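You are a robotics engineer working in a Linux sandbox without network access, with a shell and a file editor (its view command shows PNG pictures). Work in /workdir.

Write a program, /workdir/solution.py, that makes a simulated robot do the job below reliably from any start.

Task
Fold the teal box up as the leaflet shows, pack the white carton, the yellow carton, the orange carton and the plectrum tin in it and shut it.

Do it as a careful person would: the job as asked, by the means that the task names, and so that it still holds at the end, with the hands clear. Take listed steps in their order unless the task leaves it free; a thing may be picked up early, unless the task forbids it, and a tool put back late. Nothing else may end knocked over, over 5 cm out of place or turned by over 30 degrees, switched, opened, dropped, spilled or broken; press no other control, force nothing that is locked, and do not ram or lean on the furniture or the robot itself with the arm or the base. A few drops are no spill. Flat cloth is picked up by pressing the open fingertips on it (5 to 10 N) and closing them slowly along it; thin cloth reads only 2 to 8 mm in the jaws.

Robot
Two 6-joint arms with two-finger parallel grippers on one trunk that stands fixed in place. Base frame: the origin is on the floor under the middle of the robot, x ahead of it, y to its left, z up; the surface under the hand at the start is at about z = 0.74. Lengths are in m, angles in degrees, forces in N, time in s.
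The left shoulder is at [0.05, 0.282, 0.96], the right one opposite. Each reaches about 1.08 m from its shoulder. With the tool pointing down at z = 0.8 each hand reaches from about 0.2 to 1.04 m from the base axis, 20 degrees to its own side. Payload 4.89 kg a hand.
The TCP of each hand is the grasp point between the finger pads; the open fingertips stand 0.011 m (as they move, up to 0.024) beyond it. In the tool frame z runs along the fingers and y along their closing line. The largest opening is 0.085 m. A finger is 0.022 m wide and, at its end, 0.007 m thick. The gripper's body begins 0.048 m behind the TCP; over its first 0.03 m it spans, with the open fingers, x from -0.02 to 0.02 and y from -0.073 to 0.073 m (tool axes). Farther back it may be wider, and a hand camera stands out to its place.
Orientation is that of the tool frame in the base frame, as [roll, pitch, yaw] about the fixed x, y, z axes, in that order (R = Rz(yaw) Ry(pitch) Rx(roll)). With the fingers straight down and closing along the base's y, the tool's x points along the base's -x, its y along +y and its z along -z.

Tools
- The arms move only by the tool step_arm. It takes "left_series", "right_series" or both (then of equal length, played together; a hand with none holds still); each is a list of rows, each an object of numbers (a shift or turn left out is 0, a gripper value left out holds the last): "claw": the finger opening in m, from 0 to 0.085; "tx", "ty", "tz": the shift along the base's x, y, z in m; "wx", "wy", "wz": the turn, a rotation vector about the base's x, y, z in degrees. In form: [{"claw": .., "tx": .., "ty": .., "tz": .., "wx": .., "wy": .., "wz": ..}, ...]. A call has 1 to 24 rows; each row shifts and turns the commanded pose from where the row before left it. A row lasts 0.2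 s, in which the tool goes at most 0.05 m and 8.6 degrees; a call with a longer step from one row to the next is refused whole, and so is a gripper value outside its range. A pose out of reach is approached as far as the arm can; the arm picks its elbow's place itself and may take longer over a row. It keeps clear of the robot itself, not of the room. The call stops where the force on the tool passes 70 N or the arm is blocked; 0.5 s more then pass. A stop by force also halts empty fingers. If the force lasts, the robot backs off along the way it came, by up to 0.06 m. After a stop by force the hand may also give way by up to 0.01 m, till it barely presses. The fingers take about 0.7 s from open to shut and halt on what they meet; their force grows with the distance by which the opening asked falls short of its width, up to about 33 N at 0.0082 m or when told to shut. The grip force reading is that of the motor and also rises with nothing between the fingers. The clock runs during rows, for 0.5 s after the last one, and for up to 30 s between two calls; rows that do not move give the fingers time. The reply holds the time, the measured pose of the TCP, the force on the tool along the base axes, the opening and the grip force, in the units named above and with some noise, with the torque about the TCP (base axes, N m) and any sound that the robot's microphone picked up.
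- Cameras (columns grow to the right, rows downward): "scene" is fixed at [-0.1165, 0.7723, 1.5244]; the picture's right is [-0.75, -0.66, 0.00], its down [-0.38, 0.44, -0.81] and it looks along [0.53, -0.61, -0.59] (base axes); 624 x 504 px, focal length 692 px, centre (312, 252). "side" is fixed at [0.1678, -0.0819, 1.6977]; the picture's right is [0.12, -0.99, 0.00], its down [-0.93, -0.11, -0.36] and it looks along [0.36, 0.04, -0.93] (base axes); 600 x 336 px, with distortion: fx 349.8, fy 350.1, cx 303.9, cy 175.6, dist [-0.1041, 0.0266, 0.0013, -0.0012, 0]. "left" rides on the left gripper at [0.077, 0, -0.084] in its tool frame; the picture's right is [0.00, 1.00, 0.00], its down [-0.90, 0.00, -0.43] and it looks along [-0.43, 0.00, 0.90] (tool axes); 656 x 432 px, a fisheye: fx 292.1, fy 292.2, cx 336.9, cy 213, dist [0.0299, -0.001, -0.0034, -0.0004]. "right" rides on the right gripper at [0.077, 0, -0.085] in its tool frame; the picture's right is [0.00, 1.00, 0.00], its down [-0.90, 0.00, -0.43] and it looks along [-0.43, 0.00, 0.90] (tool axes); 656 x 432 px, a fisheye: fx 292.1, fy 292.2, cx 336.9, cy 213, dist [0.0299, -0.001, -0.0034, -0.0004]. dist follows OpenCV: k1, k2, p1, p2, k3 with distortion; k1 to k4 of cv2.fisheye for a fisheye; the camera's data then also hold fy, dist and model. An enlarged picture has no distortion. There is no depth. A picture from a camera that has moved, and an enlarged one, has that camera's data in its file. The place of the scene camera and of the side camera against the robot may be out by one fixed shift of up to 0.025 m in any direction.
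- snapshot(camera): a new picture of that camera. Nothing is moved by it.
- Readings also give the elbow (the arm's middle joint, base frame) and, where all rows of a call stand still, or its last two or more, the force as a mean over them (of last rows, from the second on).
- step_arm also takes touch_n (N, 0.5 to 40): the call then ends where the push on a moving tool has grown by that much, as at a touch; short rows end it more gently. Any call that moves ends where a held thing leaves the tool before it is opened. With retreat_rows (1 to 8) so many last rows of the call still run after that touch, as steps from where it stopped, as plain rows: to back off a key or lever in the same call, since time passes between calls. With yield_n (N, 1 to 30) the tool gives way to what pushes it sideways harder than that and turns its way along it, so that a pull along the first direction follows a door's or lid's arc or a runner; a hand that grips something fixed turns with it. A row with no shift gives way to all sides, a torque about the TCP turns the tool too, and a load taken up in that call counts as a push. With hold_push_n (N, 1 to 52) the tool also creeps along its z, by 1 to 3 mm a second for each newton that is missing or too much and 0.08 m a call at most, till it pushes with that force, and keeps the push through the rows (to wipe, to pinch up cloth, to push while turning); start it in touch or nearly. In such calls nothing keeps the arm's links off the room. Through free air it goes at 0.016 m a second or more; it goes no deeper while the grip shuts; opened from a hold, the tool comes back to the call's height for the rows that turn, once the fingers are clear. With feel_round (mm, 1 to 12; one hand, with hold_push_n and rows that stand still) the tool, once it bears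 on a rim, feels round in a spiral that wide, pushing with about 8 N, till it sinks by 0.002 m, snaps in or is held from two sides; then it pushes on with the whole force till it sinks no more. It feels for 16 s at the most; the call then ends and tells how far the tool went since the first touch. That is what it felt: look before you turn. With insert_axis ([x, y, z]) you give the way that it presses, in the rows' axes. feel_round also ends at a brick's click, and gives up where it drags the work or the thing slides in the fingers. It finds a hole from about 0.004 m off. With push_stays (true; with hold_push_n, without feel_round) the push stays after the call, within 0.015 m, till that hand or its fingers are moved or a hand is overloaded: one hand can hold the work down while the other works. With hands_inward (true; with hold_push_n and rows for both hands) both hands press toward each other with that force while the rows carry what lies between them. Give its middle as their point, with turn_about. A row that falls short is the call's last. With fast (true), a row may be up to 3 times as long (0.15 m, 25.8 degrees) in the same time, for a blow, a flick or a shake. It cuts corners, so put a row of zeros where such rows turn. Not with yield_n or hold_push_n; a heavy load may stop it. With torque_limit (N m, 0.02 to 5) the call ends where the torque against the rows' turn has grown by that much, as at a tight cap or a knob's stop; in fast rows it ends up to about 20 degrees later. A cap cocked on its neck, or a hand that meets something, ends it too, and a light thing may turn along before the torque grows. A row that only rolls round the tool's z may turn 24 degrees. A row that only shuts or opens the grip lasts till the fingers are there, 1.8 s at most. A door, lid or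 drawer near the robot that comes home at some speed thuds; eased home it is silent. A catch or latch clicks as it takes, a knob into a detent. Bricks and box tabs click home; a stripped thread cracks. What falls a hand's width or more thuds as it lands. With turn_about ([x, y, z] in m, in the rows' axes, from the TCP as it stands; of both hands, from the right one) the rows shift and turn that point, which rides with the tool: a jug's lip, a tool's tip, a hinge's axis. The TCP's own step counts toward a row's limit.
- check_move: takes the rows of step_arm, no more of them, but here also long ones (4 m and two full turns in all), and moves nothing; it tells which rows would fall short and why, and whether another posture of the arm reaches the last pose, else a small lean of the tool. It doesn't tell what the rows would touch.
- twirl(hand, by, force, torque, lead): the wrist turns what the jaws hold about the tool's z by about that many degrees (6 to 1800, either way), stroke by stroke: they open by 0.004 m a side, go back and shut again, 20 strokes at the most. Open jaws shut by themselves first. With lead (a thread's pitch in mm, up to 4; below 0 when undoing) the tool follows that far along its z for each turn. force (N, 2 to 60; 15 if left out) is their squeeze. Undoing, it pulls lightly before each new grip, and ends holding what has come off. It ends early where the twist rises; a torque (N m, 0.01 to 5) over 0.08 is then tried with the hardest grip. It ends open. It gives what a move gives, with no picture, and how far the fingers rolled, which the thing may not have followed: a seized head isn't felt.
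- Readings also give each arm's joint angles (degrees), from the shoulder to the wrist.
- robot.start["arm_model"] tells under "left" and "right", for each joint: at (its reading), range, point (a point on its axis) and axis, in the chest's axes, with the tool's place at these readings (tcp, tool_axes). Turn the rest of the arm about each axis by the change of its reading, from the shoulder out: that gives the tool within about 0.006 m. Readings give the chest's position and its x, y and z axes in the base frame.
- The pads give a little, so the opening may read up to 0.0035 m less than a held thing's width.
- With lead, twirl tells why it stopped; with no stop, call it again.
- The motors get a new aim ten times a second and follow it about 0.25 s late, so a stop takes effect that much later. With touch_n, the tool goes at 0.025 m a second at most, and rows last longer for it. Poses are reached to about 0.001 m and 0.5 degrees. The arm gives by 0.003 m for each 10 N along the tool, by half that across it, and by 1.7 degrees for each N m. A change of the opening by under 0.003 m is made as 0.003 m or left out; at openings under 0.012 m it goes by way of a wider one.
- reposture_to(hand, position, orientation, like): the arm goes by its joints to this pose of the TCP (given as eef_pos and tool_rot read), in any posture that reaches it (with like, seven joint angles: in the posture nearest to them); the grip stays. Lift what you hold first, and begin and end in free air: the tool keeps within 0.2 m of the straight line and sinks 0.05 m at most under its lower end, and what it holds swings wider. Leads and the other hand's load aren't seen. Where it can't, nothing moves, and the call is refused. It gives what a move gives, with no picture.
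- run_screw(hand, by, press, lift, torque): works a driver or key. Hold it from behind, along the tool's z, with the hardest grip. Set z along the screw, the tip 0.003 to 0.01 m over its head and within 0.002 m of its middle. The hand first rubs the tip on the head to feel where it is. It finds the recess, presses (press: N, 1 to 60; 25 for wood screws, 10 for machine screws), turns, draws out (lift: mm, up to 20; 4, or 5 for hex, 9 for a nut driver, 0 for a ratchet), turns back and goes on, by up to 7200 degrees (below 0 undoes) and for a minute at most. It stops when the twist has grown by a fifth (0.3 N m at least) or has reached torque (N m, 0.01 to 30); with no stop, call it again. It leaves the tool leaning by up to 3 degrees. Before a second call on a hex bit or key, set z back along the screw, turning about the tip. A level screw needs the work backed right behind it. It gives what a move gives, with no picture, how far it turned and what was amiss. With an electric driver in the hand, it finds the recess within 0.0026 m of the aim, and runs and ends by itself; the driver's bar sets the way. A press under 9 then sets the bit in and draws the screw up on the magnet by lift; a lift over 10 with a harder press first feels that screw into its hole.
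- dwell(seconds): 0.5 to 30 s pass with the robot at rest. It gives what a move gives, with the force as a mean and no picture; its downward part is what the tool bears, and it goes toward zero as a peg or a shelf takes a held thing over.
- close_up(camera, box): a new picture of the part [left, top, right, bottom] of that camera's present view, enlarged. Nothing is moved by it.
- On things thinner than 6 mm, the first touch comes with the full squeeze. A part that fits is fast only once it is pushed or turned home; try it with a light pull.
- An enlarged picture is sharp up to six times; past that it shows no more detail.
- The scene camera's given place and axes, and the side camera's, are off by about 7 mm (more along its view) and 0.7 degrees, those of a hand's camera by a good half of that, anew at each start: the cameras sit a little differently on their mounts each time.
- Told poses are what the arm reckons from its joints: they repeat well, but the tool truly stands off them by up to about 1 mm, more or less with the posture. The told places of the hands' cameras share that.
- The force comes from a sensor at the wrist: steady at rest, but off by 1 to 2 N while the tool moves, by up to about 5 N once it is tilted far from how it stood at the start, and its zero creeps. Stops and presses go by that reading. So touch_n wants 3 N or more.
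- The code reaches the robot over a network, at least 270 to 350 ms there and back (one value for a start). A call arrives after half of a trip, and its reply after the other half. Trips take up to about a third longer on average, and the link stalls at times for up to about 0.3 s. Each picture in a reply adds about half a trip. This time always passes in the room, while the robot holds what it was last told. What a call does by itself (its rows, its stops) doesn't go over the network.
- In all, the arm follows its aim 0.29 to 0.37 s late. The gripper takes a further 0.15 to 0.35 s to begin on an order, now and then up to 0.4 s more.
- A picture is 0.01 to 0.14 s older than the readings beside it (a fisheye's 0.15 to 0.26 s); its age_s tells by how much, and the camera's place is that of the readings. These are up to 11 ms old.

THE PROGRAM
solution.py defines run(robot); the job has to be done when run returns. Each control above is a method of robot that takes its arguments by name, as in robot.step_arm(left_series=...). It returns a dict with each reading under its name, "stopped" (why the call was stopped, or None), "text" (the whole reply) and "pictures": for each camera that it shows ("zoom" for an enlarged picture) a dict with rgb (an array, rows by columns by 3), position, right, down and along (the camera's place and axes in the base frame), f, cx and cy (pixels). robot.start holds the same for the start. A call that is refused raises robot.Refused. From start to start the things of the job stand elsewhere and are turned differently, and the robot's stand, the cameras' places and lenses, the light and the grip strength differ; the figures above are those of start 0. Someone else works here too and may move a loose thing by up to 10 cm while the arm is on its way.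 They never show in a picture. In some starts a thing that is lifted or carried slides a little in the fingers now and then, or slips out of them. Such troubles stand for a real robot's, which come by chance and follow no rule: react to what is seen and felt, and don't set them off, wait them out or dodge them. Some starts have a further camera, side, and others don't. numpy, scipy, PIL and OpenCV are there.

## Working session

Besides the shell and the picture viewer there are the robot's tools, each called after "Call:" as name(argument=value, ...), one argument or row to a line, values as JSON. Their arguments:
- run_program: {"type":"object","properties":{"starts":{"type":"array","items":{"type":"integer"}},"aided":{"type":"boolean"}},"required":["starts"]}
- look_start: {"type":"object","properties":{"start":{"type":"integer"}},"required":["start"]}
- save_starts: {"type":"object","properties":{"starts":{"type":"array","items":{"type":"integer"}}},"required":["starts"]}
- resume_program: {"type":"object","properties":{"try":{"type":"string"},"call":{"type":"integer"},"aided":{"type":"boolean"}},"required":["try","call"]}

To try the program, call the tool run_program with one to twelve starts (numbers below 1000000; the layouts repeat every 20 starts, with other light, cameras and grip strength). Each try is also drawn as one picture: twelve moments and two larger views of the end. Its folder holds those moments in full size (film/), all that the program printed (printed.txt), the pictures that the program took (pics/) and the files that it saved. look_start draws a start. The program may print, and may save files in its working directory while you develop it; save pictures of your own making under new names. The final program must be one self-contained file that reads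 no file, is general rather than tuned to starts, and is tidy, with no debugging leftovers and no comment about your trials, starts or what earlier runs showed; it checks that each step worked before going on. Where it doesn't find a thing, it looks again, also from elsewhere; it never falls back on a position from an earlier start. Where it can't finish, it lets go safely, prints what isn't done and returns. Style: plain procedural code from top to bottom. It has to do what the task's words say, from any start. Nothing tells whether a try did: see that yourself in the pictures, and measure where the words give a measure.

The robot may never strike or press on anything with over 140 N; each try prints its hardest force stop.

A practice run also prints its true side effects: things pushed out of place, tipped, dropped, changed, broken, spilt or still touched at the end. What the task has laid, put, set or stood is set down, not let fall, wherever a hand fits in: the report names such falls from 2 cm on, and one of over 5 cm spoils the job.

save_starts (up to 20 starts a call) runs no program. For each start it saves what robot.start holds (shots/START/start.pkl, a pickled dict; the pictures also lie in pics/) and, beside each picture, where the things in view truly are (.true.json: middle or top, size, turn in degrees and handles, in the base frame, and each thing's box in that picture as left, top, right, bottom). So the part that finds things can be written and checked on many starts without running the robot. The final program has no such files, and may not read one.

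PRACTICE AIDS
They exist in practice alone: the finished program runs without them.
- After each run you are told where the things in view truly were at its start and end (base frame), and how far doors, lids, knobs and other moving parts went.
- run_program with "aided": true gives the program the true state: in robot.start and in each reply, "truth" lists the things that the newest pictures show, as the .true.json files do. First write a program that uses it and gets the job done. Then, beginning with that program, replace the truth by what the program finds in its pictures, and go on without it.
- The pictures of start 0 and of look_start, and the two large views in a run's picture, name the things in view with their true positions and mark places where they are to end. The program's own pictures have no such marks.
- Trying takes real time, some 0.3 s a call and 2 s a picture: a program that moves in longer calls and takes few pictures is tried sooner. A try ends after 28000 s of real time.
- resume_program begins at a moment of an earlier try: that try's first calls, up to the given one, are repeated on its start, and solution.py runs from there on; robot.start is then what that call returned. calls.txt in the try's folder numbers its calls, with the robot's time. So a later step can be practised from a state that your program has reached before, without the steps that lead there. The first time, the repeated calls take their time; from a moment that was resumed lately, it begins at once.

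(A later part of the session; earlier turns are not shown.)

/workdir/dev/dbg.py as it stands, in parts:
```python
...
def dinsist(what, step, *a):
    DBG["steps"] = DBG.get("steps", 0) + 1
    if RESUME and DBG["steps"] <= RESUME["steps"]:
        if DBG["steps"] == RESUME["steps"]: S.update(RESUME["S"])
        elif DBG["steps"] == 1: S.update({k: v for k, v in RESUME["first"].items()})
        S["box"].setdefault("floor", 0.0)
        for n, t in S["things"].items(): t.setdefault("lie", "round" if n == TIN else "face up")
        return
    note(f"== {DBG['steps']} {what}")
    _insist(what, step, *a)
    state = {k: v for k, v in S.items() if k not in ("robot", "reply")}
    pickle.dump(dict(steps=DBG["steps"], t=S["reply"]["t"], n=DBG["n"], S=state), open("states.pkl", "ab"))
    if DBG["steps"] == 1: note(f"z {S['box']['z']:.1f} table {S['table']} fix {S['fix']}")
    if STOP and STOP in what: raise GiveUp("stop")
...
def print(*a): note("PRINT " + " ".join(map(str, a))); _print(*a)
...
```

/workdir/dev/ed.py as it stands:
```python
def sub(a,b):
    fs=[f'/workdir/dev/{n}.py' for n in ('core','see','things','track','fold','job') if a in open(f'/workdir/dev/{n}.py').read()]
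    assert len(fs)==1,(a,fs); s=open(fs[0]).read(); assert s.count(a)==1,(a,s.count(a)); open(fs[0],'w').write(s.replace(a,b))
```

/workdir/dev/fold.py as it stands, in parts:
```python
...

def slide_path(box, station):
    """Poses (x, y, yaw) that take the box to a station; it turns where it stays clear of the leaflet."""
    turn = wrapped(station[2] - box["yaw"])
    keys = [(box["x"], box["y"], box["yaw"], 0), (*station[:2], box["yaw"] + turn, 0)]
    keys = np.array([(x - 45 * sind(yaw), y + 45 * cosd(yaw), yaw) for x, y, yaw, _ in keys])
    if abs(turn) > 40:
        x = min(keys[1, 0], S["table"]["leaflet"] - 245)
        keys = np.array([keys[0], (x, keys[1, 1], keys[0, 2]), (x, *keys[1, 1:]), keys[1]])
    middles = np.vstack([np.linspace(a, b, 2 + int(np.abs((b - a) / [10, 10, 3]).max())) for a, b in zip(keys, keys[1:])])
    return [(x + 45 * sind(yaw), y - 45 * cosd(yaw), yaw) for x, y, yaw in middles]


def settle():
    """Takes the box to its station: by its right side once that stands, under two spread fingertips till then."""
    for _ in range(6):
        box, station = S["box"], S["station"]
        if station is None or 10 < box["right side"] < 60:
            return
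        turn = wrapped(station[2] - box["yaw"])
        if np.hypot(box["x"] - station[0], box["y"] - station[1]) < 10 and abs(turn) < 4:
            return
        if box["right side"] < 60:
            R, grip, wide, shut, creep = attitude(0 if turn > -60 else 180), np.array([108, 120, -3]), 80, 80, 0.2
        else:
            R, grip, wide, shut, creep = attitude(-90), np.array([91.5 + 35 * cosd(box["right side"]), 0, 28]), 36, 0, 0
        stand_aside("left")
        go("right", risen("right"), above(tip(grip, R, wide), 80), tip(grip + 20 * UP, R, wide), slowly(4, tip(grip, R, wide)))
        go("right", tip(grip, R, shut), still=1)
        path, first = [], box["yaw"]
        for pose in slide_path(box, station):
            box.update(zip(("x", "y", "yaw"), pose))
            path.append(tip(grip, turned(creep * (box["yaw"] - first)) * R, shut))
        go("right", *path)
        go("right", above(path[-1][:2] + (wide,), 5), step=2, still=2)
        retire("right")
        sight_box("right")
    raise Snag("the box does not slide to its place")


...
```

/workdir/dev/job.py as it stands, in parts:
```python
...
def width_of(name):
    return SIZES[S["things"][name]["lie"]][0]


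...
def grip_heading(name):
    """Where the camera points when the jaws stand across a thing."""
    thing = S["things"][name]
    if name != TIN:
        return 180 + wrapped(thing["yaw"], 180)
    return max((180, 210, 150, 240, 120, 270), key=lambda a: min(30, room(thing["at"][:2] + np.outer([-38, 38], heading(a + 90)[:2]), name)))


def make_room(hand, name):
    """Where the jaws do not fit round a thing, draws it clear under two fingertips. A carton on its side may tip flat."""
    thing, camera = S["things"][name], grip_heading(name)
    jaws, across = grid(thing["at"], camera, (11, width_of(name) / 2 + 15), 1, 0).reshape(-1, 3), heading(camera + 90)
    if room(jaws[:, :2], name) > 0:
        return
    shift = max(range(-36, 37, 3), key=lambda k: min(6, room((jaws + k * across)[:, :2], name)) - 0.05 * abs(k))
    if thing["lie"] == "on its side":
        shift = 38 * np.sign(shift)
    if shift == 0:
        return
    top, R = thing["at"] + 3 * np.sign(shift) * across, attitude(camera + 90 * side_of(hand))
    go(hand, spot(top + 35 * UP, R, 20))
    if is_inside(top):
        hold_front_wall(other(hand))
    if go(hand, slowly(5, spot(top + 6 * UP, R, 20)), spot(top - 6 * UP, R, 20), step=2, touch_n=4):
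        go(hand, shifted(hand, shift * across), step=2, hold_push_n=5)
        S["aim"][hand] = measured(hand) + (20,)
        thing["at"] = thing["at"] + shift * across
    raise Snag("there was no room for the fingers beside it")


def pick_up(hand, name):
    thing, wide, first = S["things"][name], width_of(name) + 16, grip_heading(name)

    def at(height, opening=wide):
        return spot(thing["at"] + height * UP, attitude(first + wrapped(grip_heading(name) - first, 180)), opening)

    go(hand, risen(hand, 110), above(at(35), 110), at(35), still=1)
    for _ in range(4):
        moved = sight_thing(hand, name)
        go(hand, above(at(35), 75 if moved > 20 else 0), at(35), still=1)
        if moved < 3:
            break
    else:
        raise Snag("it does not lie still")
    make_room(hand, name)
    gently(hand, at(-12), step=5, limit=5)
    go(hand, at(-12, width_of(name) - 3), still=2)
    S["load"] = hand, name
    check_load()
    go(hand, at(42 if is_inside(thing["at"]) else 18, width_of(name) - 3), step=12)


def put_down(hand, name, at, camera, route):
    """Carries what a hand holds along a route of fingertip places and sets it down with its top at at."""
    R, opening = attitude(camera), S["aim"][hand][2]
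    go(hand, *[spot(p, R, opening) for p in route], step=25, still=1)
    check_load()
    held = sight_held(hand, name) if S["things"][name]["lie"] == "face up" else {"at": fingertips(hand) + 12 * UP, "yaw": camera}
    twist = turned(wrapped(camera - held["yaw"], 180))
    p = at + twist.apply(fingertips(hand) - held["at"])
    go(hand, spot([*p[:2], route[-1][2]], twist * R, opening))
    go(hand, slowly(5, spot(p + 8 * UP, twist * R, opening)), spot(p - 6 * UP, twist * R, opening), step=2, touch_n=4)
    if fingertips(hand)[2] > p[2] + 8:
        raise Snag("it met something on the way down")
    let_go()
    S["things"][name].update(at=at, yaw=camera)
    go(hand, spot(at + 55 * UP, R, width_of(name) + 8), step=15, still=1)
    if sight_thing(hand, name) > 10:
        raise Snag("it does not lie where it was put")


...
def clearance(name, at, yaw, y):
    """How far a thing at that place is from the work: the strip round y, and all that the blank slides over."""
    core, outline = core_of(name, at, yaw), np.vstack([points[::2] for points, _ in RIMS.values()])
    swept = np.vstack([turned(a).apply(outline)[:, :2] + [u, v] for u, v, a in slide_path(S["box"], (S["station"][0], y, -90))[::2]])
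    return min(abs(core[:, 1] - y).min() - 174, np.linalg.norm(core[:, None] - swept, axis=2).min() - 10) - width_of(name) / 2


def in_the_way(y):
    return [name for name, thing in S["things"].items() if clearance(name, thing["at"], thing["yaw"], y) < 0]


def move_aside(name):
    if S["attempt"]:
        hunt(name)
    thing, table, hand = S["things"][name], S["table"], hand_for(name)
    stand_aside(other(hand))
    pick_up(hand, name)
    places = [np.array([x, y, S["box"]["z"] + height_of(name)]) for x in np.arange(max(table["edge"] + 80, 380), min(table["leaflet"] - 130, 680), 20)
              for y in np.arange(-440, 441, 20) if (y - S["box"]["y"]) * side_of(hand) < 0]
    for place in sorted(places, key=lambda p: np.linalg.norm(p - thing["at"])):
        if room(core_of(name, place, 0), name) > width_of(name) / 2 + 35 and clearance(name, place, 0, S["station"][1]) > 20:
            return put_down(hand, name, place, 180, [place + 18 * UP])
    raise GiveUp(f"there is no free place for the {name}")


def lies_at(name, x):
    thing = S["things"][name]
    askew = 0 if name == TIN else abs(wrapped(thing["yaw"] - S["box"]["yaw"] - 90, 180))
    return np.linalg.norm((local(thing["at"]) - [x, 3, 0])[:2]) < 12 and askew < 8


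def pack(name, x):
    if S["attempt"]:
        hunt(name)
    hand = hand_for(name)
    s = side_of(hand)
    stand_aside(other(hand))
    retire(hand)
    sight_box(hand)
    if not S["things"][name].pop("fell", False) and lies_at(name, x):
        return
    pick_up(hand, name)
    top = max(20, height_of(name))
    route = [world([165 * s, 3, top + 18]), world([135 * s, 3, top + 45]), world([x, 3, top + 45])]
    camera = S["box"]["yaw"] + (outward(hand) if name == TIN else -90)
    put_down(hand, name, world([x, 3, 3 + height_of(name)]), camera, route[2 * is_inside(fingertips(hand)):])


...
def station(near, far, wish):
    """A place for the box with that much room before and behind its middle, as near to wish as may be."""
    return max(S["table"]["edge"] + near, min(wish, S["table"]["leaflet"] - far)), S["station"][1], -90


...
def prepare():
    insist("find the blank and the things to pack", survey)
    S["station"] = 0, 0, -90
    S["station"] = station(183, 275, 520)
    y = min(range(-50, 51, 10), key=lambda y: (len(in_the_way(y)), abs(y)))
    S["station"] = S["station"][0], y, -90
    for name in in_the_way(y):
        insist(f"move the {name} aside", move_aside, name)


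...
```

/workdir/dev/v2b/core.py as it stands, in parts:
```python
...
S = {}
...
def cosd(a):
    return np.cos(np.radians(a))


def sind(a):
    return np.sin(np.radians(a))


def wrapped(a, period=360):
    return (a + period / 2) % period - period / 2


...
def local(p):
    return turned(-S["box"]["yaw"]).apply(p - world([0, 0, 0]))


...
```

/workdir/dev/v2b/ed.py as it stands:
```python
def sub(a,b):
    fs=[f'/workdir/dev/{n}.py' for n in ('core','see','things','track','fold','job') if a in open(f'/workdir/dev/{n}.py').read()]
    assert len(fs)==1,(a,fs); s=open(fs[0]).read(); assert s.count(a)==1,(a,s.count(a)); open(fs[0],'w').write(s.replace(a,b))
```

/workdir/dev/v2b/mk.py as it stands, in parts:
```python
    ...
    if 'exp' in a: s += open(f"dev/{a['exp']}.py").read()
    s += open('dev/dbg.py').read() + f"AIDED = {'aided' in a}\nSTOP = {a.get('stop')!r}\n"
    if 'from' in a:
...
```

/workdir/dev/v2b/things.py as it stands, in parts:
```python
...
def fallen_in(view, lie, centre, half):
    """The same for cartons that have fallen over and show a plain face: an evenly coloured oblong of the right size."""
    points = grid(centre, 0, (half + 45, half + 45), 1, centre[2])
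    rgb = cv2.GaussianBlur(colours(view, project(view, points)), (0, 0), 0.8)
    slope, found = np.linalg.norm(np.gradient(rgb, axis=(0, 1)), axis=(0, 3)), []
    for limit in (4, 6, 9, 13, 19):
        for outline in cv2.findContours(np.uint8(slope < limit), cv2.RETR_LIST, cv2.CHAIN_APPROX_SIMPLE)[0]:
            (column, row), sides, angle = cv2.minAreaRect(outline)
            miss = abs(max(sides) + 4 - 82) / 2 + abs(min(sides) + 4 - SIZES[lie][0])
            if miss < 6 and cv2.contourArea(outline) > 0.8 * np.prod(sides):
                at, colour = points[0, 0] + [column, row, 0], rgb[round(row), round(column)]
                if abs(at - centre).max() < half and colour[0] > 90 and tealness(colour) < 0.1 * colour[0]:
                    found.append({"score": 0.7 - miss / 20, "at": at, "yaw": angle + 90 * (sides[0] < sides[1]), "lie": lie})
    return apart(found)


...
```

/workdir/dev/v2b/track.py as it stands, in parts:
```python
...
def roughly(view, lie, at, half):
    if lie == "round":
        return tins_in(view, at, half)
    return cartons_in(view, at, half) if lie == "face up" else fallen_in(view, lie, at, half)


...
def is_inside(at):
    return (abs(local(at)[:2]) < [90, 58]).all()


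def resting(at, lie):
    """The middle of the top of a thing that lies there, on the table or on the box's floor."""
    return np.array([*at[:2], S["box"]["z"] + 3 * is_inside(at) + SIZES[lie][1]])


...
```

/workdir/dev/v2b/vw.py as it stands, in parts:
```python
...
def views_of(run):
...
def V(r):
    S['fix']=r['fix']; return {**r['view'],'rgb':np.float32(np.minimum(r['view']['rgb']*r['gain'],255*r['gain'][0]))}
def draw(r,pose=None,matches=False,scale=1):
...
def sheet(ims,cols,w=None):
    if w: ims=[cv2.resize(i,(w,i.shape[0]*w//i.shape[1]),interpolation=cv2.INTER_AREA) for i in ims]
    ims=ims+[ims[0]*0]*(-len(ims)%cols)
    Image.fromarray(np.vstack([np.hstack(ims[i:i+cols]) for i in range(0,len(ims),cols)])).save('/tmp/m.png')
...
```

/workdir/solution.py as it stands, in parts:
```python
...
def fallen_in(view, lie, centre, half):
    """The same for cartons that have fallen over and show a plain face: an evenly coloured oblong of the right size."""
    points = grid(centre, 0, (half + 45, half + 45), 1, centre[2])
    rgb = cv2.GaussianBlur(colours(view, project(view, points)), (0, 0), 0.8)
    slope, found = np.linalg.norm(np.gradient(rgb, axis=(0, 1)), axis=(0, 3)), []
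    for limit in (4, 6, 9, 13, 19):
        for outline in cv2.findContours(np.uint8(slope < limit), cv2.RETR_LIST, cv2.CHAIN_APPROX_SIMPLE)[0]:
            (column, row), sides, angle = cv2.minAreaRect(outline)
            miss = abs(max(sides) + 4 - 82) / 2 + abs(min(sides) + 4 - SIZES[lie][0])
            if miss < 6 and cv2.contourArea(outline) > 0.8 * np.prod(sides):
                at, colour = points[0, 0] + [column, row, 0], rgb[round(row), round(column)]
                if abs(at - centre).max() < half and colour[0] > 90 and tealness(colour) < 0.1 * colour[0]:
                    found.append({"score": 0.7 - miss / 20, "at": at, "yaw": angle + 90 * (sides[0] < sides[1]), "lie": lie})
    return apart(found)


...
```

Call:
resume_program(
  try="072_start58",
  call=166,
  aided=true,
)

```text
start 58: the program crashed; ended at 571 s after 70 calls; force stops 0; side effects: none; picture: runs/076_start58/film.png
truly, at the start (base frame, m): teal box middle [0.41, -0.011, 0.741], turned -66.0 degrees; white carton middle [0.386, 0.19, 0.75], turned 88.0 degrees; teal box inside top [0.412, -0.01, 0.743], turned -66.0 degrees; yellow carton middle [0.556, 0.218, 0.75], turned 155.0 degrees; orange carton middle [0.548, -0.316, 0.75], turned 107.0 degrees; plectrum tin middle [0.444, -0.282, 0.748], turned -13.0 degrees; teal box left lid wing middle [0.516, 0.149, 0.741], turned to 0.0 degrees (shut 90.0, open 0.0); teal box lid middle [0.555, 0.053, 0.741], turned to -0.0 degrees (shut 90.0, open 0.0); teal box right back ear middle [0.53, -0.082, 0.741], turned to 0.0 degrees (shut 90.0, open 0.0); teal box lid flap middle [0.621, 0.082, 0.741], turned to 0.0 degrees (shut 90.0, open 0.0); teal box left back ear middle [0.438, 0.126, 0.741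], turned to 0.0 degrees (shut 90.0, open 0.0); teal box right side middle [0.456, -0.115, 0.741], turned to 0.0 degrees (shut 90.0, open 0.0); teal box back wall middle [0.485, 0.022, 0.741], turned to -0.0 degrees (shut 90.0, open 0.0); teal box right lid wing middle [0.599, -0.041, 0.741], turned to 0.0 degrees (shut 90.0, open 0.0); teal box left side middle [0.364, 0.094, 0.741], turned to 0.0 degrees (shut 90.0, open 0.0); teal box right front ear middle [0.379, -0.149, 0.741], turned to -0.0 degrees (shut 90.0, open 0.0)
truly, at the end (base frame, m): teal box middle [0.43, -0.031, 0.741], turned -91.0 degrees; white carton middle [0.386, 0.19, 0.75], turned 88.0 degrees; teal box inside top [0.431, -0.031, 0.743], turned -91.0 degrees; yellow carton middle [0.556, 0.218, 0.75], turned 155.0 degrees; orange carton middle [0.548, -0.316, 0.75], turned 107.0 degrees; plectrum tin middle [0.444, -0.282, 0.748], turned -13.0 degrees; teal box left lid wing middle [0.554, 0.054, 0.822], turned to 92.3 degrees (shut 90.0, open 0.0); teal box left side middle [0.43, 0.06, 0.764], turned to 90.3 degrees (shut 90.0, open 0.0); teal box left back ear middle [0.488, 0.034, 0.764], turned to 86.4 degrees (shut 90.0, open 0.0); teal box left front ear middle [0.374, 0.032, 0.764], turned to 89.6 degrees (shut 90.0, open 0.0); teal box lid middle [0.563, -0.032, 0.808], turned to 0.0 degrees (shut 90.0, open 0.0); teal box lid flap middle [0.6, -0.033, 0.862], turned to 56.6 degrees (shut 90.0, open 0.0); teal box wall top middle [0.374, -0.031, 0.787], turned to 81.4 degrees (shut 90.0, open 0.0); teal box back wall middle [0.506, -0.032, 0.757], turned to 41.9 degrees (shut 90.0, open 0.0); teal box inner wall middle [0.377, -0.031, 0.765], turned to 97.5 degrees (shut 90.0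, open 0.0); teal box front wall middle [0.37, -0.031, 0.764], turned to 89.4 degrees (shut 90.0, open 0.0)
truly, parts that move: teal box left lid wing turns from 90 (shut) to 0 (open) degrees: 0 at the start, 0 to 165.6 on the way, 92.3 at the end; teal box lid turns from 90 (shut) to 0 (open) degrees: -0 at the start, -0 to 1.3 on the way, 0 at the end; teal box right back ear turns from 90 (shut) to 0 (open) degrees: 0 at the start, -77.6 to 148.4 on the way, 86.3 at the end; teal box lid flap turns from 90 (shut) to 0 (open) degrees: 0 at the start, 0 to 106.5 on the way, 56.6 at the end; teal box left back ear turns from 90 (shut) to 0 (open) degrees: 0 at the start, -77.7 to 148.2 on the way, 86.4 at the end; teal box right side turns from 90 (shut) to 0 (open) degrees: 0 at the start, 0 to 160.5 on the way, 90.2 at the end; teal box back wall turns from 90 (shut) to 0 (open) degrees: -0 at the start, -0.1 to 42.7 on the way, 41.9 at the end; teal box right lid wing turns from 90 (shut) to 0 (open) degrees: 0 at the start, 0 to 165.4 on the way, 91.9 at the end
Traceback (most recent call last):
  File "solution.py", line 1430, in run
    _run(Spy(robot))
    ~~~~^^^^^^^^^^^^
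  File "solution.py", line 1309, in run
    fold_lid()
    ~~~~~~~~^^
  File "solution.py", line 1285, in fold_lid
    S["station"] = station(95, 250, 500)
                   ~~~~~~~^^^^^^^^^^^^^^
  File "solution.py", line 1225, in station
    return max(S["table"]["edge"] + near, min(wish, S["table"]["leaflet"] - far)), S["station"][1], -90
                                                                                   ~~~~~~~~~~~~^^^
TypeError: 'NoneType' object is not subscriptable
```

```bash
cd /workdir; grep "==\|PRINT\|THING\|make_room\|<end\|BOX.*\(confirm\|settle\)\|rock<raise" runs/076_start58/log.txt | cut -c1-175 | sed 's/ STOP stopped in row \([0-9]*\).*/ TOUCH/'
```

```text
== 11 raise the back wall
#171 t=411.4 rock<raise_back r [91.1 10.  23.8] err [-0.4  0.1 -0.6] F [ 0.   0.  -1.3] o 35.9 | hold [ 2.1 -2.6 29.7] 
#172 t=412.8 rock<raise_back r [90.8 10.5 24.1] err [-0.6  0.5 -0.2] F [-1.4  0.3 -1.6] o 3.2 g 26 | hold [ 1.3 -1.8 29.4] 
#174 t=421.2 rock<raise_back r [90.8 80.8 52.3] err [-0.7 -0.9  1.7] F [-1.4 -4.9  2. ] o 3.2 g 26 | hold [ 1.3 -1.7 29.2] 
#175 t=424.6 rock<raise_back r [90.8 37.4 51.1] err [-0.7 -0.5 -0.2] F [ 1.8 -2.5  1.1] o 2.9 g 26 | hold [ 1.3 -1.5 29.1] 
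#176 t=426.5 rock<raise_back r [90.1 38.2 50.6] err [-1.5  0.2 -0.8] F [-0.1 -0.   0.2] o 35.9 | hold [ 1.4 -2.  29.3] 
#177 t=427.8 rock<raise_back r [90.7 73.3 89.9] err [-0.9  0.6 -0.1] F [ 0.3  0.  -0.5] o 35.9 | hold [ 1.4 -2.  29.2] 
#179 BOX confirm<raise_back 0.98 [430.8 -31.9 -90.7] moved [ 0.2  0.7 -0.2] err [-14.2  -0.9   0.3] *floor=41 *back=0
== 12 fold the right wing
#191 BOX confirm<fold_wing 0.96 [430.7 -31.8 -90.7] moved [-0.   0.4  0.1] err [-14.3  -0.8   0.3] *RW=90
== 13 fold the flap
#205 BOX confirm<fold_flap 0.93 [429.5 -30.6 -91. ] moved [-1.3  1.  -0.2] err [-15.5  -0.6   0. ] *flap=53(57)
== 14 fold the left wing
#219 BOX confirm<fold_wing 0.92 [428.6 -31.8 -90.6] moved [ 0.2 -0.   0. ] err [-16.4  -1.8   0.4] *LW=91
== 15 set the box on its floor
#236 BOX confirm<set_upright 0.93 [428.4 -32.2 -90.2] moved [-0.3 -0.5  0.4] err [-1.6 -1.2  0.8] *floor=-0 *back=42
```

```bash
cd /workdir; python3 - <<'E'
exec(open('dev/ed.py').read())
sub('''def slide_path(box, station):
    """Poses (x, y, yaw) that take the box to a station; it turns where it stays clear of the leaflet."""
    turn = wrapped(station[2] - box["yaw"])
    keys = [(box["x"], box["y"], box["yaw"], 0), (*station[:2], box["yaw"] + turn, 0)]
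    keys = np.array([(x - 45 * sind(yaw), y + 45 * cosd(yaw), yaw) for x, y, yaw, _ in keys])
''','''def slide_path(box, goal):
    """Poses (x, y, yaw) that take the box to goal, front toward the robot; it turns where it clears the leaflet."""
    turn = wrapped(-90 - box["yaw"])
    keys = [(box["x"], box["y"], box["yaw"]), (*goal, box["yaw"] + turn)]
    keys = np.array([(x - 45 * sind(yaw), y + 45 * cosd(yaw), yaw) for x, y, yaw in keys])
''')
sub('''        box, station = S["box"], S["station"]
        if station is None or 10 < box["right side"] < 60:
            return
        turn = wrapped(station[2] - box["yaw"])
        if np.hypot(box["x"] - station[0], box["y"] - station[1]) < 10 and abs(turn) < 4:
''','''        box, goal = S["box"], (S["station"], S["line"])
        if S["station"] is None or 10 < box["right side"] < 60:
            return
        turn = wrapped(-90 - box["yaw"])
        if np.hypot(box["x"] - goal[0], box["y"] - goal[1]) < 10 and abs(turn) < 4:
''')
sub('slide_path(box, station):\n            box.update','slide_path(box, goal):\n            box.update')
sub('(S["station"][0], y, -90))','(S["station"], y))')
sub('clearance(name, place, 0, S["station"][1])','clearance(name, place, 0, S["line"])')
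sub('''    """A place for the box with that much room before and behind its middle, as near to wish as may be."""
    return max(S["table"]["edge"] + near, min(wish, S["table"]["leaflet"] - far)), S["station"][1], -90
''','''    """An x for the box with that much room before and behind its middle, as near to wish as may be."""
    return max(S["table"]["edge"] + near, min(wish, S["table"]["leaflet"] - far))
''')
sub('''    S["station"] = 0, 0, -90
    S["station"] = station(183, 275, 520)
    y = min(range(-50, 51, 10), key=lambda y: (len(in_the_way(y)), abs(y)))
    S["station"] = S["station"][0], y, -90
    for name in in_the_way(y):
''','''    S["station"] = station(183, 275, 520)
    S["line"] = min(range(-50, 51, 10), key=lambda y: (len(in_the_way(y)), abs(y)))
    for name in in_the_way(S["line"]):
''')
s=open('dev/dbg.py').read()
s=s.replace('''        S["box"].setdefault("floor", 0.0)
''','''        S["box"].setdefault("floor", 0.0)
        if isinstance(S["station"], tuple): S["station"] = S["station"][0]
''')
open('dev/dbg.py','w').write(s)
E
grep -n 'station' dev/{core,see,things,track,fold,job}.py | cut -c1-150; python3 dev/mk.py exp=e5 from=076_start58:15
```

```text
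dev/fold.py:58:    """Takes the box to its station: by its right side once that stands, under two spread fingertips till then."""
dev/fold.py:60:        box, goal = S["box"], (S["station"], S["line"])
dev/fold.py:61:        if S["station"] is None or 10 < box["right side"] < 60:
dev/job.py:110:    swept = np.vstack([turned(a).apply(outline)[:, :2] + [u, v] for u, v, a in slide_path(S["box"], (S["station"], y))[::2]])
dev/job.py:211:def station(near, far, wish):
dev/job.py:245:    S["station"] = station(183, 275, 520)
dev/job.py:262:    S["station"] = station(95, 305, 500)
dev/job.py:265:    S["station"] = None
dev/job.py:271:    S["station"] = station(95, 250, 500)
dev/job.py:276:    S["station"] = None
dev/job.py:284:    S.update(robot=robot, reply=robot.start, holding={}, load=None, station=None, attempt=0, clicks=0, changed=[], things={},
076_start58 call 236 t 569.9 ['236 570.3 s snapshot']
```

Call:
resume_program(
  try="076_start58",
  call=236,
  aided=true,
)

```text
start 58: the program ran to its end; ended at 1108 s after 248 calls; force stops 0; side effects: orange carton was let fall 4 cm into its place; picture: runs/077_start58/film.png
truly, at the start (base frame, m): teal box middle [0.41, -0.011, 0.741], turned -66.0 degrees; white carton middle [0.386, 0.19, 0.75], turned 88.0 degrees; teal box inside top [0.412, -0.01, 0.743], turned -66.0 degrees; yellow carton middle [0.556, 0.218, 0.75], turned 155.0 degrees; orange carton middle [0.548, -0.316, 0.75], turned 107.0 degrees; plectrum tin middle [0.444, -0.282, 0.748], turned -13.0 degrees; teal box left lid wing middle [0.516, 0.149, 0.741], turned to 0.0 degrees (shut 90.0, open 0.0); teal box lid middle [0.555, 0.053, 0.741], turned to -0.0 degrees (shut 90.0, open 0.0); teal box right back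 ear middle [0.53, -0.082, 0.741], turned to 0.0 degrees (shut 90.0, open 0.0); teal box lid flap middle [0.621, 0.082, 0.741], turned to 0.0 degrees (shut 90.0, open 0.0); teal box left back ear middle [0.438, 0.126, 0.741], turned to 0.0 degrees (shut 90.0, open 0.0); teal box right side middle [0.456, -0.115, 0.741], turned to 0.0 degrees (shut 90.0, open 0.0); teal box back wall middle [0.485, 0.022, 0.741], turned to -0.0 degrees (shut 90.0, open 0.0); teal box right lid wing middle [0.599, -0.041, 0.741], turned to 0.0 degrees (shut 90.0, open 0.0); teal box left side middle [0.364, 0.094, 0.741], turned to 0.0 degrees (shut 90.0, open 0.0); teal box right front ear middle [0.379, -0.149, 0.741], turned to -0.0 degrees (shut 90.0, open 0.0)
truly, at the end (base frame, m): teal box middle [0.486, -0.029, 0.741], turned -90.0 degrees; white carton middle [0.486, -0.026, 0.753], turned 179.0 degrees; teal box inside top [0.488, -0.029, 0.743], turned -90.0 degrees; yellow carton middle [0.485, 0.024, 0.753], turned 180.0 degrees; orange carton middle [0.487, -0.082, 0.753], turned -180.0 degrees; plectrum tin middle [0.444, -0.282, 0.748], turned -13.0 degrees; teal box right side middle [0.486, -0.121, 0.764], turned to 90.1 degrees (shut 90.0, open 0.0); teal box left side middle [0.486, 0.062, 0.764], turned to 90.3 degrees (shut 90.0, open 0.0); teal box right lid wing middle [0.61, -0.116, 0.822], turned to 91.9 degrees (shut 90.0, open 0.0); teal box left lid wing middle [0.61, 0.057, 0.822], turned to 92.2 degrees (shut 90.0, open 0.0); teal box right back ear middle [0.544, -0.095, 0.764], turned to 86.2 degrees (shut 90.0, open 0.0); teal box left back ear middle [0.543, 0.037, 0.764], turned to 86.4 degrees (shut 90.0, open 0.0); teal box wall top middle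 [0.43, -0.029, 0.787], turned to 81.5 degrees (shut 90.0, open 0.0); teal box inner wall middle [0.434, -0.029, 0.765], turned to 97.5 degrees (shut 90.0, open 0.0); teal box front wall middle [0.427, -0.029, 0.764], turned to 89.4 degrees (shut 90.0, open 0.0); teal box lid middle [0.619, -0.029, 0.808], turned to -0.0 degrees (shut 90.0, open 0.0)
truly, parts that move: teal box left lid wing turns from 90 (shut) to 0 (open) degrees: 0 at the start, 0 to 165.6 on the way, 92.2 at the end; teal box lid turns from 90 (shut) to 0 (open) degrees: -0 at the start, -0 to 1.3 on the way, -0 at the end; teal box right back ear turns from 90 (shut) to 0 (open) degrees: 0 at the start, 0 to 89.6 on the way, 86.2 at the end; teal box lid flap turns from 90 (shut) to 0 (open) degrees: 0 at the start, 0 to 106.5 on the way, 56.6 at the end; teal box left back ear turns from 90 (shut) to 0 (open) degrees: 0 at the start, 0 to 89.6 on the way, 86.4 at the end; teal box right side turns from 90 (shut) to 0 (open) degrees: 0 at the start, 0 to 91.7 on the way, 90.1 at the end; teal box back wall turns from 90 (shut) to 0 (open) degrees: -0 at the start, -0 to 90 on the way, 41.8 at the end; teal box right lid wing turns from 90 (shut) to 0 (open) degrees: 0 at the start, 0 to 165.4 on the way, 91.9 at the end
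Trying again to pack the white carton: TEST DROP
Trying again to pack the white carton: the white carton is not in sight
Trying again to pack the white carton: the white carton is not in sight
Trying again to pack the white carton: the white carton is not in sight
Trying again to pack the white carton: the white carton is not in sight
Trying again to pack the white carton: the white carton is not in sight
Trying again to pack the orange carton: it slipped out of the fingers
Trying again to pack the orange carton: TEST DROP
Trying again to pack the orange carton: there was no room for the fingers beside it
Trying again to push the cartons together: the fingers met more resistance than they should
Trying again to push the cartons together: the fingers met more resistance than they should
Trying again to push the cartons together: the fingers met more resistance than they should
Trying again to push the cartons together: the fingers met more resistance than they should
Trying again to push the cartons together: the fingers met more resistance than they should
Trying again to push the cartons together: the fingers met more resistance than they should
Trying again to push the cartons together: the fingers met more resistance than they should
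Trying again to push the cartons together: the fingers met more resistance than they should
The job is not done: could not push the cartons together. That step and all after it are left.
```

```bash
cd /workdir; grep "==\|PRINT\|THING\|make_room\|<end\|BOX.*\(confirm\|settle\)" runs/077_start58/log.txt | cut -c1-165 | sed 's/ STOP stopped in row \([0-9]*\).*/ TOUCH/'
```

```text
== 16 slide the box away from the robot
#243 BOX settle<insist 0.93 [485.8 -29.5 -90.4] moved [-0.2  0.5 -0.4] err [-0.2 -0.5 -0.4] 
== 17 pack the white carton
#248 THING sight_thing white carton local [-218.5  -98.7   20. ] yaw 88 moved 2.8 err [-0.5 -2.   0.2] 0 tilt 0
PRINT Trying again to pack the white carton: TEST DROP
PRINT Trying again to pack the white carton: the white carton is not in sight
PRINT Trying again to pack the white carton: the white carton is not in sight
PRINT Trying again to pack the white carton: the white carton is not in sight
PRINT Trying again to pack the white carton: the white carton is not in sight
PRINT Trying again to pack the white carton: the white carton is not in sight
#326 THING sight_thing white carton local [-136.2    4.2   20. ] yaw 180 moved 1.0 err [2.5 0.3 0.2] 0 tilt 180
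#337 THING sight_thing white carton local [-7.  3. 23.] yaw 180 moved 1.2 err [1.3 0.1 0.2] 0 tilt 180
== 18 pack the yellow carton
#342 THING sight_thing yellow carton local [-247.   150.2   20. ] yaw 156 moved 77.1 err [ 2.8 -0.5  0.2] 1 tilt 0
#344 THING sight_thing yellow carton local [-246.7  148.4   20. ] yaw 156 moved 1.8 err [ 1.  -0.8  0.2] 1 tilt 0
#350 THING sight_held yellow carton local [-54.8   4.   77.9] yaw -180 score 1.51 off [ 1.5  0.5 12. ] err [2.7 0.4 1.1] 0 tilt 0
#356 THING sight_thing yellow carton local [-54.5   2.   23. ] yaw 0 moved 1.3 err [1.7 0.2 0.2] 0 tilt 0
== 19 pack the orange carton
#362 THING sight_thing orange carton local [286.3  66.   20. ] yaw 108 moved 1.8 err [ 1.8 -0.5  0.2] 1 tilt 0
PRINT Trying again to pack the orange carton: it slipped out of the fingers
#379 THING sight_thing orange carton local [251.1  48.3  20. ] yaw 129 moved 2.6 err [ 1.2 -0.4  0.2] 0 tilt 0
PRINT Trying again to pack the orange carton: TEST DROP
#397 THING sight_thing orange carton local [78.2  3.2 35. ] yaw 180 moved 1.0 err [1.6 0.3 0.2] 0 tilt 90
#399 t=927.3 make_room<pick_up r [76.4  2.9 70.1] err [ 1.2 -0.1  0.1] F [ 0.3  0.  -0.7] o 20.3 
#402 t=935.5 make_room<pick_up r [75.5  3.1 34.7] err [0. 0. 0.] F [ 0.3 -0.3  0.2] o 20.3 | hold [-1.2  1.5 23.9] TOUCH
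#403 t=940.2 make_room<pick_up r [37.9  2.5 31.6] err [ 0.4 -0.4 -3.1] F [ 0.6  0.1 -0.2] o 20.3 | hold [-1.1  1.3 23.6] 
PRINT Trying again to pack the orange carton: there was no room for the fingers beside it
== 20 push the cartons together
PRINT Trying again to push the cartons together: the fingers met more resistance than they should
PRINT Trying again to push the cartons together: the fingers met more resistance than they should
PRINT Trying again to push the cartons together: the fingers met more resistance than they should
PRINT Trying again to push the cartons together: the fingers met more resistance than they should
PRINT Trying again to push the cartons together: the fingers met more resistance than they should
PRINT Trying again to push the cartons together: the fingers met more resistance than they should
PRINT Trying again to push the cartons together: the fingers met more resistance than they should
PRINT Trying again to push the cartons together: the fingers met more resistance than they should
PRINT The job is not done: could not push the cartons together. That step and all after it are left.
#484 <end> x=486.0 y=-29.0 yaw=-90.0 RS=90.1 LS=90.3 RW=91.9 LW=92.2 RBE=86.2 LBE=86.4 ledge=81.5 inner=97.5 front=89.4
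```

```bash
cd /workdir/dev; cat t9.py; python3 - <<'E'
import sys; sys.argv=['x']
exec(open('vw.py').read())
R=[r for r in views_of('077_start58') if 255<r['n']<330]
for r in R:
    t=r['things']['white carton']; S['box']=r['box']; S['things']=r['things']
    v=V(r); out=''
    if 'sight_box' not in r['where']:
        out=[(lie,[(local(f['at']).round(),round(f['score'],2)) for f in roughly(v,lie,resting(t['at'],lie),140)]) for lie in ('face down','on its side')]
    print(r['n'],r['where'],t['lie'],local(t['at']),out)
sheet([draw(r) for r in R if 'sight_box' not in r['where']][:2]+[draw(R[-1])],3,520)
E
```

```text
import sys,pickle,glob,time; sys.path.insert(0,'/workdir'); import numpy as np, solution as m
np.set_printoptions(precision=1,suppress=True)
def load(d):
    f=open(glob.glob(f'/workdir/runs/{d}*')[0]+'/views.pkl','rb'); V=[]
    while True:
        try: V.append(pickle.load(f))
        except EOFError: return V
for d in sys.argv[2:]:
  for v in load(d):
    if not any(w in v['where'] for w in sys.argv[1].split(',')): continue
    view=dict(v['view']); g=v['gain']; view['rgb']=np.float32(np.minimum(view['rgb']*g,255*g[0])); m.S.update(box=v['box'],fix=v['fix'])
    out=[]
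    for lie in m.SIZES:
        for f in m.roughly(view,lie,m.resting(v['tips'],lie),120):
            n,t=min(((n,t) for n,t in v['truth'].items() if 'carton' in n or 'tin' in n),key=lambda q:np.linalg.norm(1000*np.array(q[1]['centre'][:2])-f['at'][:2]),default=(None,None))
            c=m.closely(view,lie,m.resting(f['at'],lie),f['yaw'])
            if n: out.append(f"{lie}:{f['score']:.2f} {n[:3]}/{t['tilt']} e{np.linalg.norm(f['at'][:2]-1000*np.array(t['centre'][:2])):.0f}"+(f" fine {c[0]['score']:.2f} e{np.linalg.norm(c[0]["at"][:2]-1000*np.array(t["centre"][:2])):.1f} {m.wrapped(c[0]["yaw"]-t["yaw"],180):.0f}deg" if c else ''))
            else: out.append(f"{lie}:{f['score']:.2f} nothing")
    print(d,v['n'],v['where'][:11],' | '.join(out))
258 sight_box<insist face up [-100.3    3.2   69.9] 
261 hunt<pack face up [-101.     2.4   69.9] [('face down', [(array([-136.,    1.,   20.]), 0.7)]), ('on its side', [])]
264 sight_box<pack face down [-136.     1.3   20. ] 
266 sight_thing<g face down [-135.6    2.7   20. ] [('face down', []), ('on its side', [])]
270 sight_box<insist face down [-135.6    2.7   20. ] 
273 hunt<pack face down [-135.9    0.8   20. ] [('face down', [(array([-136.,    1.,   20.]), 0.67)]), ('on its side', [])]
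276 sight_box<pack face down [-135.9    1.3   20. ] 
278 sight_thing<g face down [-135.7    2.9   20. ] [('face down', []), ('on its side', [])]
282 sight_box<insist face down [-135.7    2.9   20. ] 
285 hunt<pack face down [-135.7    1.3   20. ] [('face down', [(array([-136.,    1.,   20.]), 0.7)]), ('on its side', [(array([-109.,   -5.,   32.]), 0.5)])]
288 sight_box<pack face down [-135.7    1.3   20. ] 
290 sight_thing<g face down [-135.8    3.1   20. ] [('face down', []), ('on its side', [])]
294 sight_box<insist face down [-135.8    3.1   20. ] 
297 hunt<pack face down [-135.5    1.3   20. ] [('face down', [(array([-135.,    1.,   20.]), 0.7)]), ('on its side', [])]
300 sight_box<pack face down [-135.5    1.3   20. ] 
302 sight_thing<g face down [-135.6    3.1   20. ] [('face down', []), ('on its side', [])]
306 sight_box<insist face down [-135.6    3.1   20. ] 
309 hunt<pack face down [-136.    1.   20.] [('face down', [(array([-135.,    1.,   20.]), 0.7)]), ('on its side', [])]
312 sight_box<pack face down [-135.    1.   20.] 
314 sight_thing<g face down [-134.6    3.3   20. ] [('face down', []), ('on its side', [])]
318 sight_box<insist face down [-134.6    3.3   20. ] 
321 hunt<pack face down [-134.7    1.2   20. ] [('face down', [(array([-136.,    1.,   20.]), 0.7)]), ('on its side', [])]
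324 sight_box<pack face down [-135.7    1.2   20. ] 
326 sight_thing<g face down [-136.2    3.2   20. ] [('face down', [(array([-136.,    4.,   20.]), 0.7)]), ('on its side', [])]
```

View /tmp/m.png

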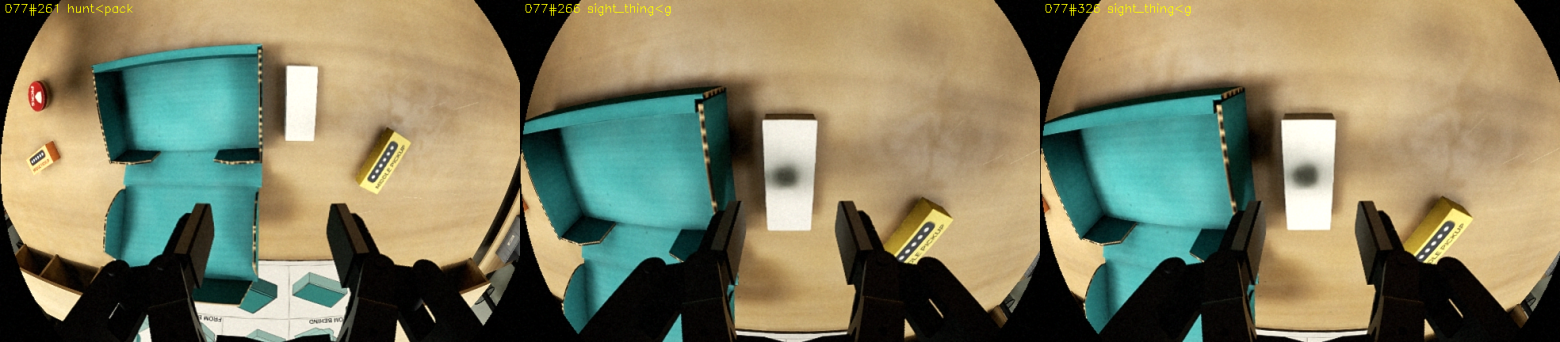

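```bash
cd /workdir; python3 - <<'E'
exec(open('dev/ed.py').read())
sub('''            if miss < 6 and cv2.contourArea(outline) > 0.8 * np.prod(sides):
                at, colour = points[0, 0] + [column, row, 0], rgb[round(row), round(column)]
''','''            if miss < 6 and cv2.contourArea(outline) > 0.7 * np.prod(sides) and cv2.contourArea(cv2.convexHull(outline)) > 0.88 * np.prod(sides):
                at, colour = points[0, 0] + [column, row, 0], np.median(rgb[outline[:, 0, 1], outline[:, 0, 0]], axis=0)
''')
sub('''    if thing["lie"] == "on its side":
        shift = 38 * np.sign(shift)
    if shift == 0:
        return
''','''    if abs(shift) < 4:
        return
    shift = np.sign(shift) * (38 if thing["lie"] == "on its side" else abs(shift) + 3)
''')
sub('''    thing, wide, first = S["things"][name], width_of(name) + 16, grip_heading(name)
''','''    thing, first = S["things"][name], grip_heading(name)
    wide = width_of(name) + (10 if is_inside(thing["at"]) else 16)
''')
sub('S["things"][name].update(at=at, yaw=camera)','S["things"][name].update(at=at, yaw=camera, fell=False)')
sub('''    if not S["things"][name].pop("fell", False) and lies_at(name, x):''','''    if lies_at(name, x) and not S["things"][name].get("fell"):''')
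sub('[x, 3, 0])[:2]) < 12 and askew < 8','[x, 3, 0])[:2]) < 7 and askew < 8')
E
python3 dev/mk.py final; python3 dev/t9.py hunt,sight_thing 077_start58 069_start57 068_start57 | cut -c1-210 | grep -v "^069.*\(hunt\)" | head -48
```

```text
077_start58 248 sight_thing face up:1.30 whi/0 e2 fine 1.29 e2.2 0deg
077_start58 261 hunt<pack face down:0.70 whi/180 e1 fine 0.70 e1.5 0deg
077_start58 266 sight_thing face down:0.68 whi/180 e2 fine 0.70 e2.2 0deg
077_start58 273 hunt<pack face up:1.24 yel/0 e1 fine 1.25 e1.6 1deg | face down:0.70 whi/180 e2 fine 0.70 e1.9 0deg
077_start58 278 sight_thing face down:0.70 whi/180 e3 fine 0.70 e3.1 0deg
077_start58 285 hunt<pack face up:1.23 yel/0 e2 fine 1.23 e1.6 1deg | face down:0.70 whi/180 e1 fine 0.70 e1.1 0deg | on its side:0.67 whi/180 e28 fine 0.50 e27.1 0deg
077_start58 290 sight_thing face down:0.67 whi/180 e2 fine 0.70 e2.3 0deg
077_start58 297 hunt<pack face up:1.13 yel/0 e1 fine 1.24 e1.9 1deg | face down:0.67 whi/180 e1 fine 0.70 e1.2 0deg | on its side:0.62 whi/180 e27
077_start58 302 sight_thing face down:0.70 whi/180 e3 fine 0.70 e2.6 0deg
077_start58 309 hunt<pack face up:1.21 yel/0 e2 fine 1.23 e1.5 1deg | face down:0.67 whi/180 e1 fine 0.70 e1.3 0deg
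077_start58 314 sight_thing face down:0.70 whi/180 e3 fine 0.70 e2.9 0deg
077_start58 321 hunt<pack face up:1.02 yel/0 e2 fine 1.23 e2.1 1deg | face down:0.70 whi/180 e2 fine 0.70 e1.8 0deg
077_start58 326 sight_thing face down:0.67 whi/180 e3 fine 0.70 e2.8 0deg
077_start58 337 sight_thing face down:0.70 whi/180 e2 fine 0.70 e1.8 0deg
077_start58 342 sight_thing face up:1.18 yel/0 e3 fine 1.21 e3.0 -0deg
077_start58 344 sight_thing face up:1.43 yel/0 e2 fine 1.50 e1.6 -0deg
077_start58 356 sight_thing face up:1.41 yel/0 e1 fine 1.44 e1.4 0deg | face up:0.78 whi/180 e22 | face down:0.70 whi/180 e2 fine 0.70 e2.1 1deg
077_start58 362 sight_thing round:0.97 ple/0 e1 fine 0.86 e0.6 13deg | face up:1.44 ora/0 e2 fine 1.44 e1.8 1deg
077_start58 374 hunt<pack round:0.98 ple/0 e1 fine 0.96 e0.3 13deg | face up:1.10 ora/0 e1 fine 1.17 e0.6 0deg
077_start58 379 sight_thing round:0.99 ple/0 e1 fine 0.91 e0.6 13deg | face up:1.30 ora/0 e2 fine 1.42 e1.0 0deg
077_start58 392 hunt<pack face down:0.70 whi/180 e1 fine 0.70 e1.0 1deg | on its side:0.65 ora/90 e1 fine 0.65 e1.0 0deg
077_start58 397 sight_thing face down:0.68 whi/180 e2 fine 0.70 e1.9 1deg | on its side:0.70 ora/90 e2 fine 0.70 e1.7 0deg
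077_start58 410 hunt<pack face up:1.31 yel/0 e1 fine 1.33 e0.3 0deg | face down:0.70 whi/180 e1 fine 0.70 e1.0 1deg | face down:0.65 ora/180 e1 fine 0.65 e1.0 0deg
069_start57 233 sight_thing face up:1.27 whi/0 e1 fine 1.29 e1.5 0deg | face up:1.17 yel/0 e3 fine 1.26 e1.6 0deg | face up:0.78 yel/0 e34 fine 0.78 e33.4 0deg
069_start57 251 sight_thing on its side:0.67 whi/90 e1 fine 0.69 e0.7 -1deg
069_start57 266 sight_thing on its side:0.68 whi/90 e1 fine 0.69 e0.8 -0deg
069_start57 277 sight_thing on its side:0.70 whi/90 e1 fine 0.70 e1.3 0deg
069_start57 282 sight_thing face up:1.35 yel/0 e1 fine 1.36 e0.1 0deg
069_start57 284 sight_thing face up:1.35 yel/0 e0 fine 1.36 e0.4 0deg
069_start57 302 sight_thing on its side:0.69 yel/90 e1 fine 0.68 e0.8 1deg | on its side:0.62 whi/90 e1 fine 0.70 e1.1 0deg
069_start57 320 sight_thing face down:0.69 yel/180 e1 fine 0.66 e1.2 0deg
069_start57 338 sight_thing face down:0.69 yel/180 e1 fine 0.67 e1.0 -0deg
069_start57 352 sight_thing face up:0.80 yel/180 e24 fine 0.73 e20.7 2deg | face down:0.68 yel/180 e1 fine 0.68 e0.8 -0deg
069_start57 366 sight_thing face down:0.68 yel/180 e1 fine 0.69 e0.9 -0deg
069_start57 380 sight_thing face up:0.80 yel/180 e23 fine 0.72 e20.5 4deg | face down:0.68 yel/180 e1 fine 0.67 e0.9 -0deg
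069_start57 394 sight_thing face down:0.66 yel/180 e1 fine 0.68 e0.4 -0deg
068_start57 233 sight_thing face up:1.28 whi/0 e1 fine 1.29 e1.7 0deg | face up:1.23 yel/0 e2 fine 1.26 e1.8 0deg
068_start57 244 hunt<pack face up:1.14 whi/0 e1 fine 1.22 e1.3 1deg | face up:1.00 yel/0 e1 fine 1.04 e0.7 0deg
068_start57 249 sight_thing face up:1.23 yel/0 e2 fine 1.25 e2.0 0deg | face up:0.77 yel/0 e33 fine 0.77 e33.8 0deg | face up:0.77 whi/0 e87 fine 0.77 e87.3 -16deg
068_start57 251 sight_thing face up:1.18 whi/0 e1 fine 1.25 e2.5 1deg
068_start57 253 sight_thing face up:1.21 whi/0 e0 fine 1.31 e1.5 1deg
068_start57 266 hunt<pack on its side:0.70 whi/90 e1 fine 0.69 e0.5 -0deg
068_start57 271 sight_thing on its side:0.68 whi/90 e1 fine 0.69 e0.9 -0deg
068_start57 282 sight_thing on its side:0.68 whi/90 e1 fine 0.70 e1.3 1deg
068_start57 287 sight_thing face up:1.33 yel/0 e1 fine 1.35 e0.1 0deg
068_start57 289 sight_thing face up:1.32 yel/0 e1 fine 1.35 e0.3 0deg
068_start57 302 hunt<pack face down:0.69 yel/180 e1 fine 0.69 e0.8 0deg | on its side:0.67 whi/90 e1 fine 0.68 e0.9 0deg
068_start57 307 sight_thing face down:0.67 yel/180 e2 fine 0.69 e1.5 0deg | on its side:0.67 whi/90 e2 fine 0.70 e2.2 1deg
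```

```bash
cd /workdir; sed 's/"lie": lie})/"lie": lie, "colour": colour})/' solution.py > /tmp/solution.py; sed "s#sys.path.insert(0,'/workdir')#sys.path.insert(0,'/tmp')#; s/for lie in m.SIZES/for lie in ('face down','on its side')/; s/{lie}:{f\['score'\]:.2f} {n/{lie[:4]}:{f['colour'].round()} {n/; s/ if c else '')/ if 0 else '')/; s/,120):/,220):/" dev/t9.py > /tmp/t9.py; cd /tmp; python3 t9.py hunt,sight_thing 077_start58 069_start57 068_start57 067_start57 066_start57 072_start59 | cut -d' ' -f4- | tr '|' '\n' | sed 's/^ *//' | grep . | awk '{k=$(NF-1) " " ($NF ~ /e[0-3]$/ ? "true" : "FALSE"); print k, $0}' | sort | awk '{c[$1 $2]++; if (c[$1 $2]<=4 || $2=="FALSE") print}' | cut -c1-80
```

```text
ora/0 FALSE face:[130.  78.  39.] ora/0 e23
ora/0 FALSE face:[135.  81.  38.] ora/0 e22
ora/0 FALSE on i:[131.  76.  33.] ora/0 e37
ora/180 true face:[260. 201. 115.] ora/180 e1
ora/90 true on i:[216. 167.  91.] ora/90 e1
ora/90 true on i:[218. 172.  95.] ora/90 e1
ora/90 true on i:[222. 155.  78.] ora/90 e2
ora/90 true on i:[222. 171.  95.] ora/90 e1 
whi/0 FALSE face:[232. 228. 208.] whi/0 e5
whi/180 FALSE on i:[90. 75. 52.] whi/180 e27
whi/180 FALSE on i:[93. 75. 54.] whi/180 e28
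whi/180 true face:[180. 177. 157.] whi/180 e2 
whi/180 true face:[208. 206. 192.] whi/180 e2
whi/180 true face:[221. 219. 206.] whi/180 e3
whi/180 true face:[230. 227. 213.] whi/180 e3
whi/90 FALSE on i:[218. 223. 214.] whi/90 e4
whi/90 true on i:[185. 187. 177.] whi/90 e1
whi/90 true on i:[196. 199. 189.] whi/90 e1
whi/90 true on i:[197. 199. 188.] whi/90 e1
whi/90 true on i:[197. 200. 187.] whi/90 e0
yel/0 FALSE face:[119.  90.  28.] yel/0 e31 
yel/0 FALSE face:[124.  95.  27.] yel/0 e32 
yel/0 FALSE face:[126.  95.  28.] yel/0 e29
yel/0 FALSE face:[175. 139.  52.] yel/0 e35
yel/0 FALSE on i:[131. 100.  28.] yel/0 e39
yel/0 FALSE on i:[95. 70. 23.] yel/0 e35
yel/180 true face:[155. 134.  47.] yel/180 e1
yel/180 true face:[158. 135.  46.] yel/180 e1
yel/180 true face:[160. 140.  51.] yel/180 e1
yel/180 true face:[164. 141.  51.] yel/180 e1
yel/90 true on i:[151. 129.  45.] yel/90 e1 
yel/90 true on i:[157. 133.  46.] yel/90 e1
yel/90 true on i:[157. 136.  52.] yel/90 e1
yel/90 true on i:[158. 139.  52.] yel/90 e1
```

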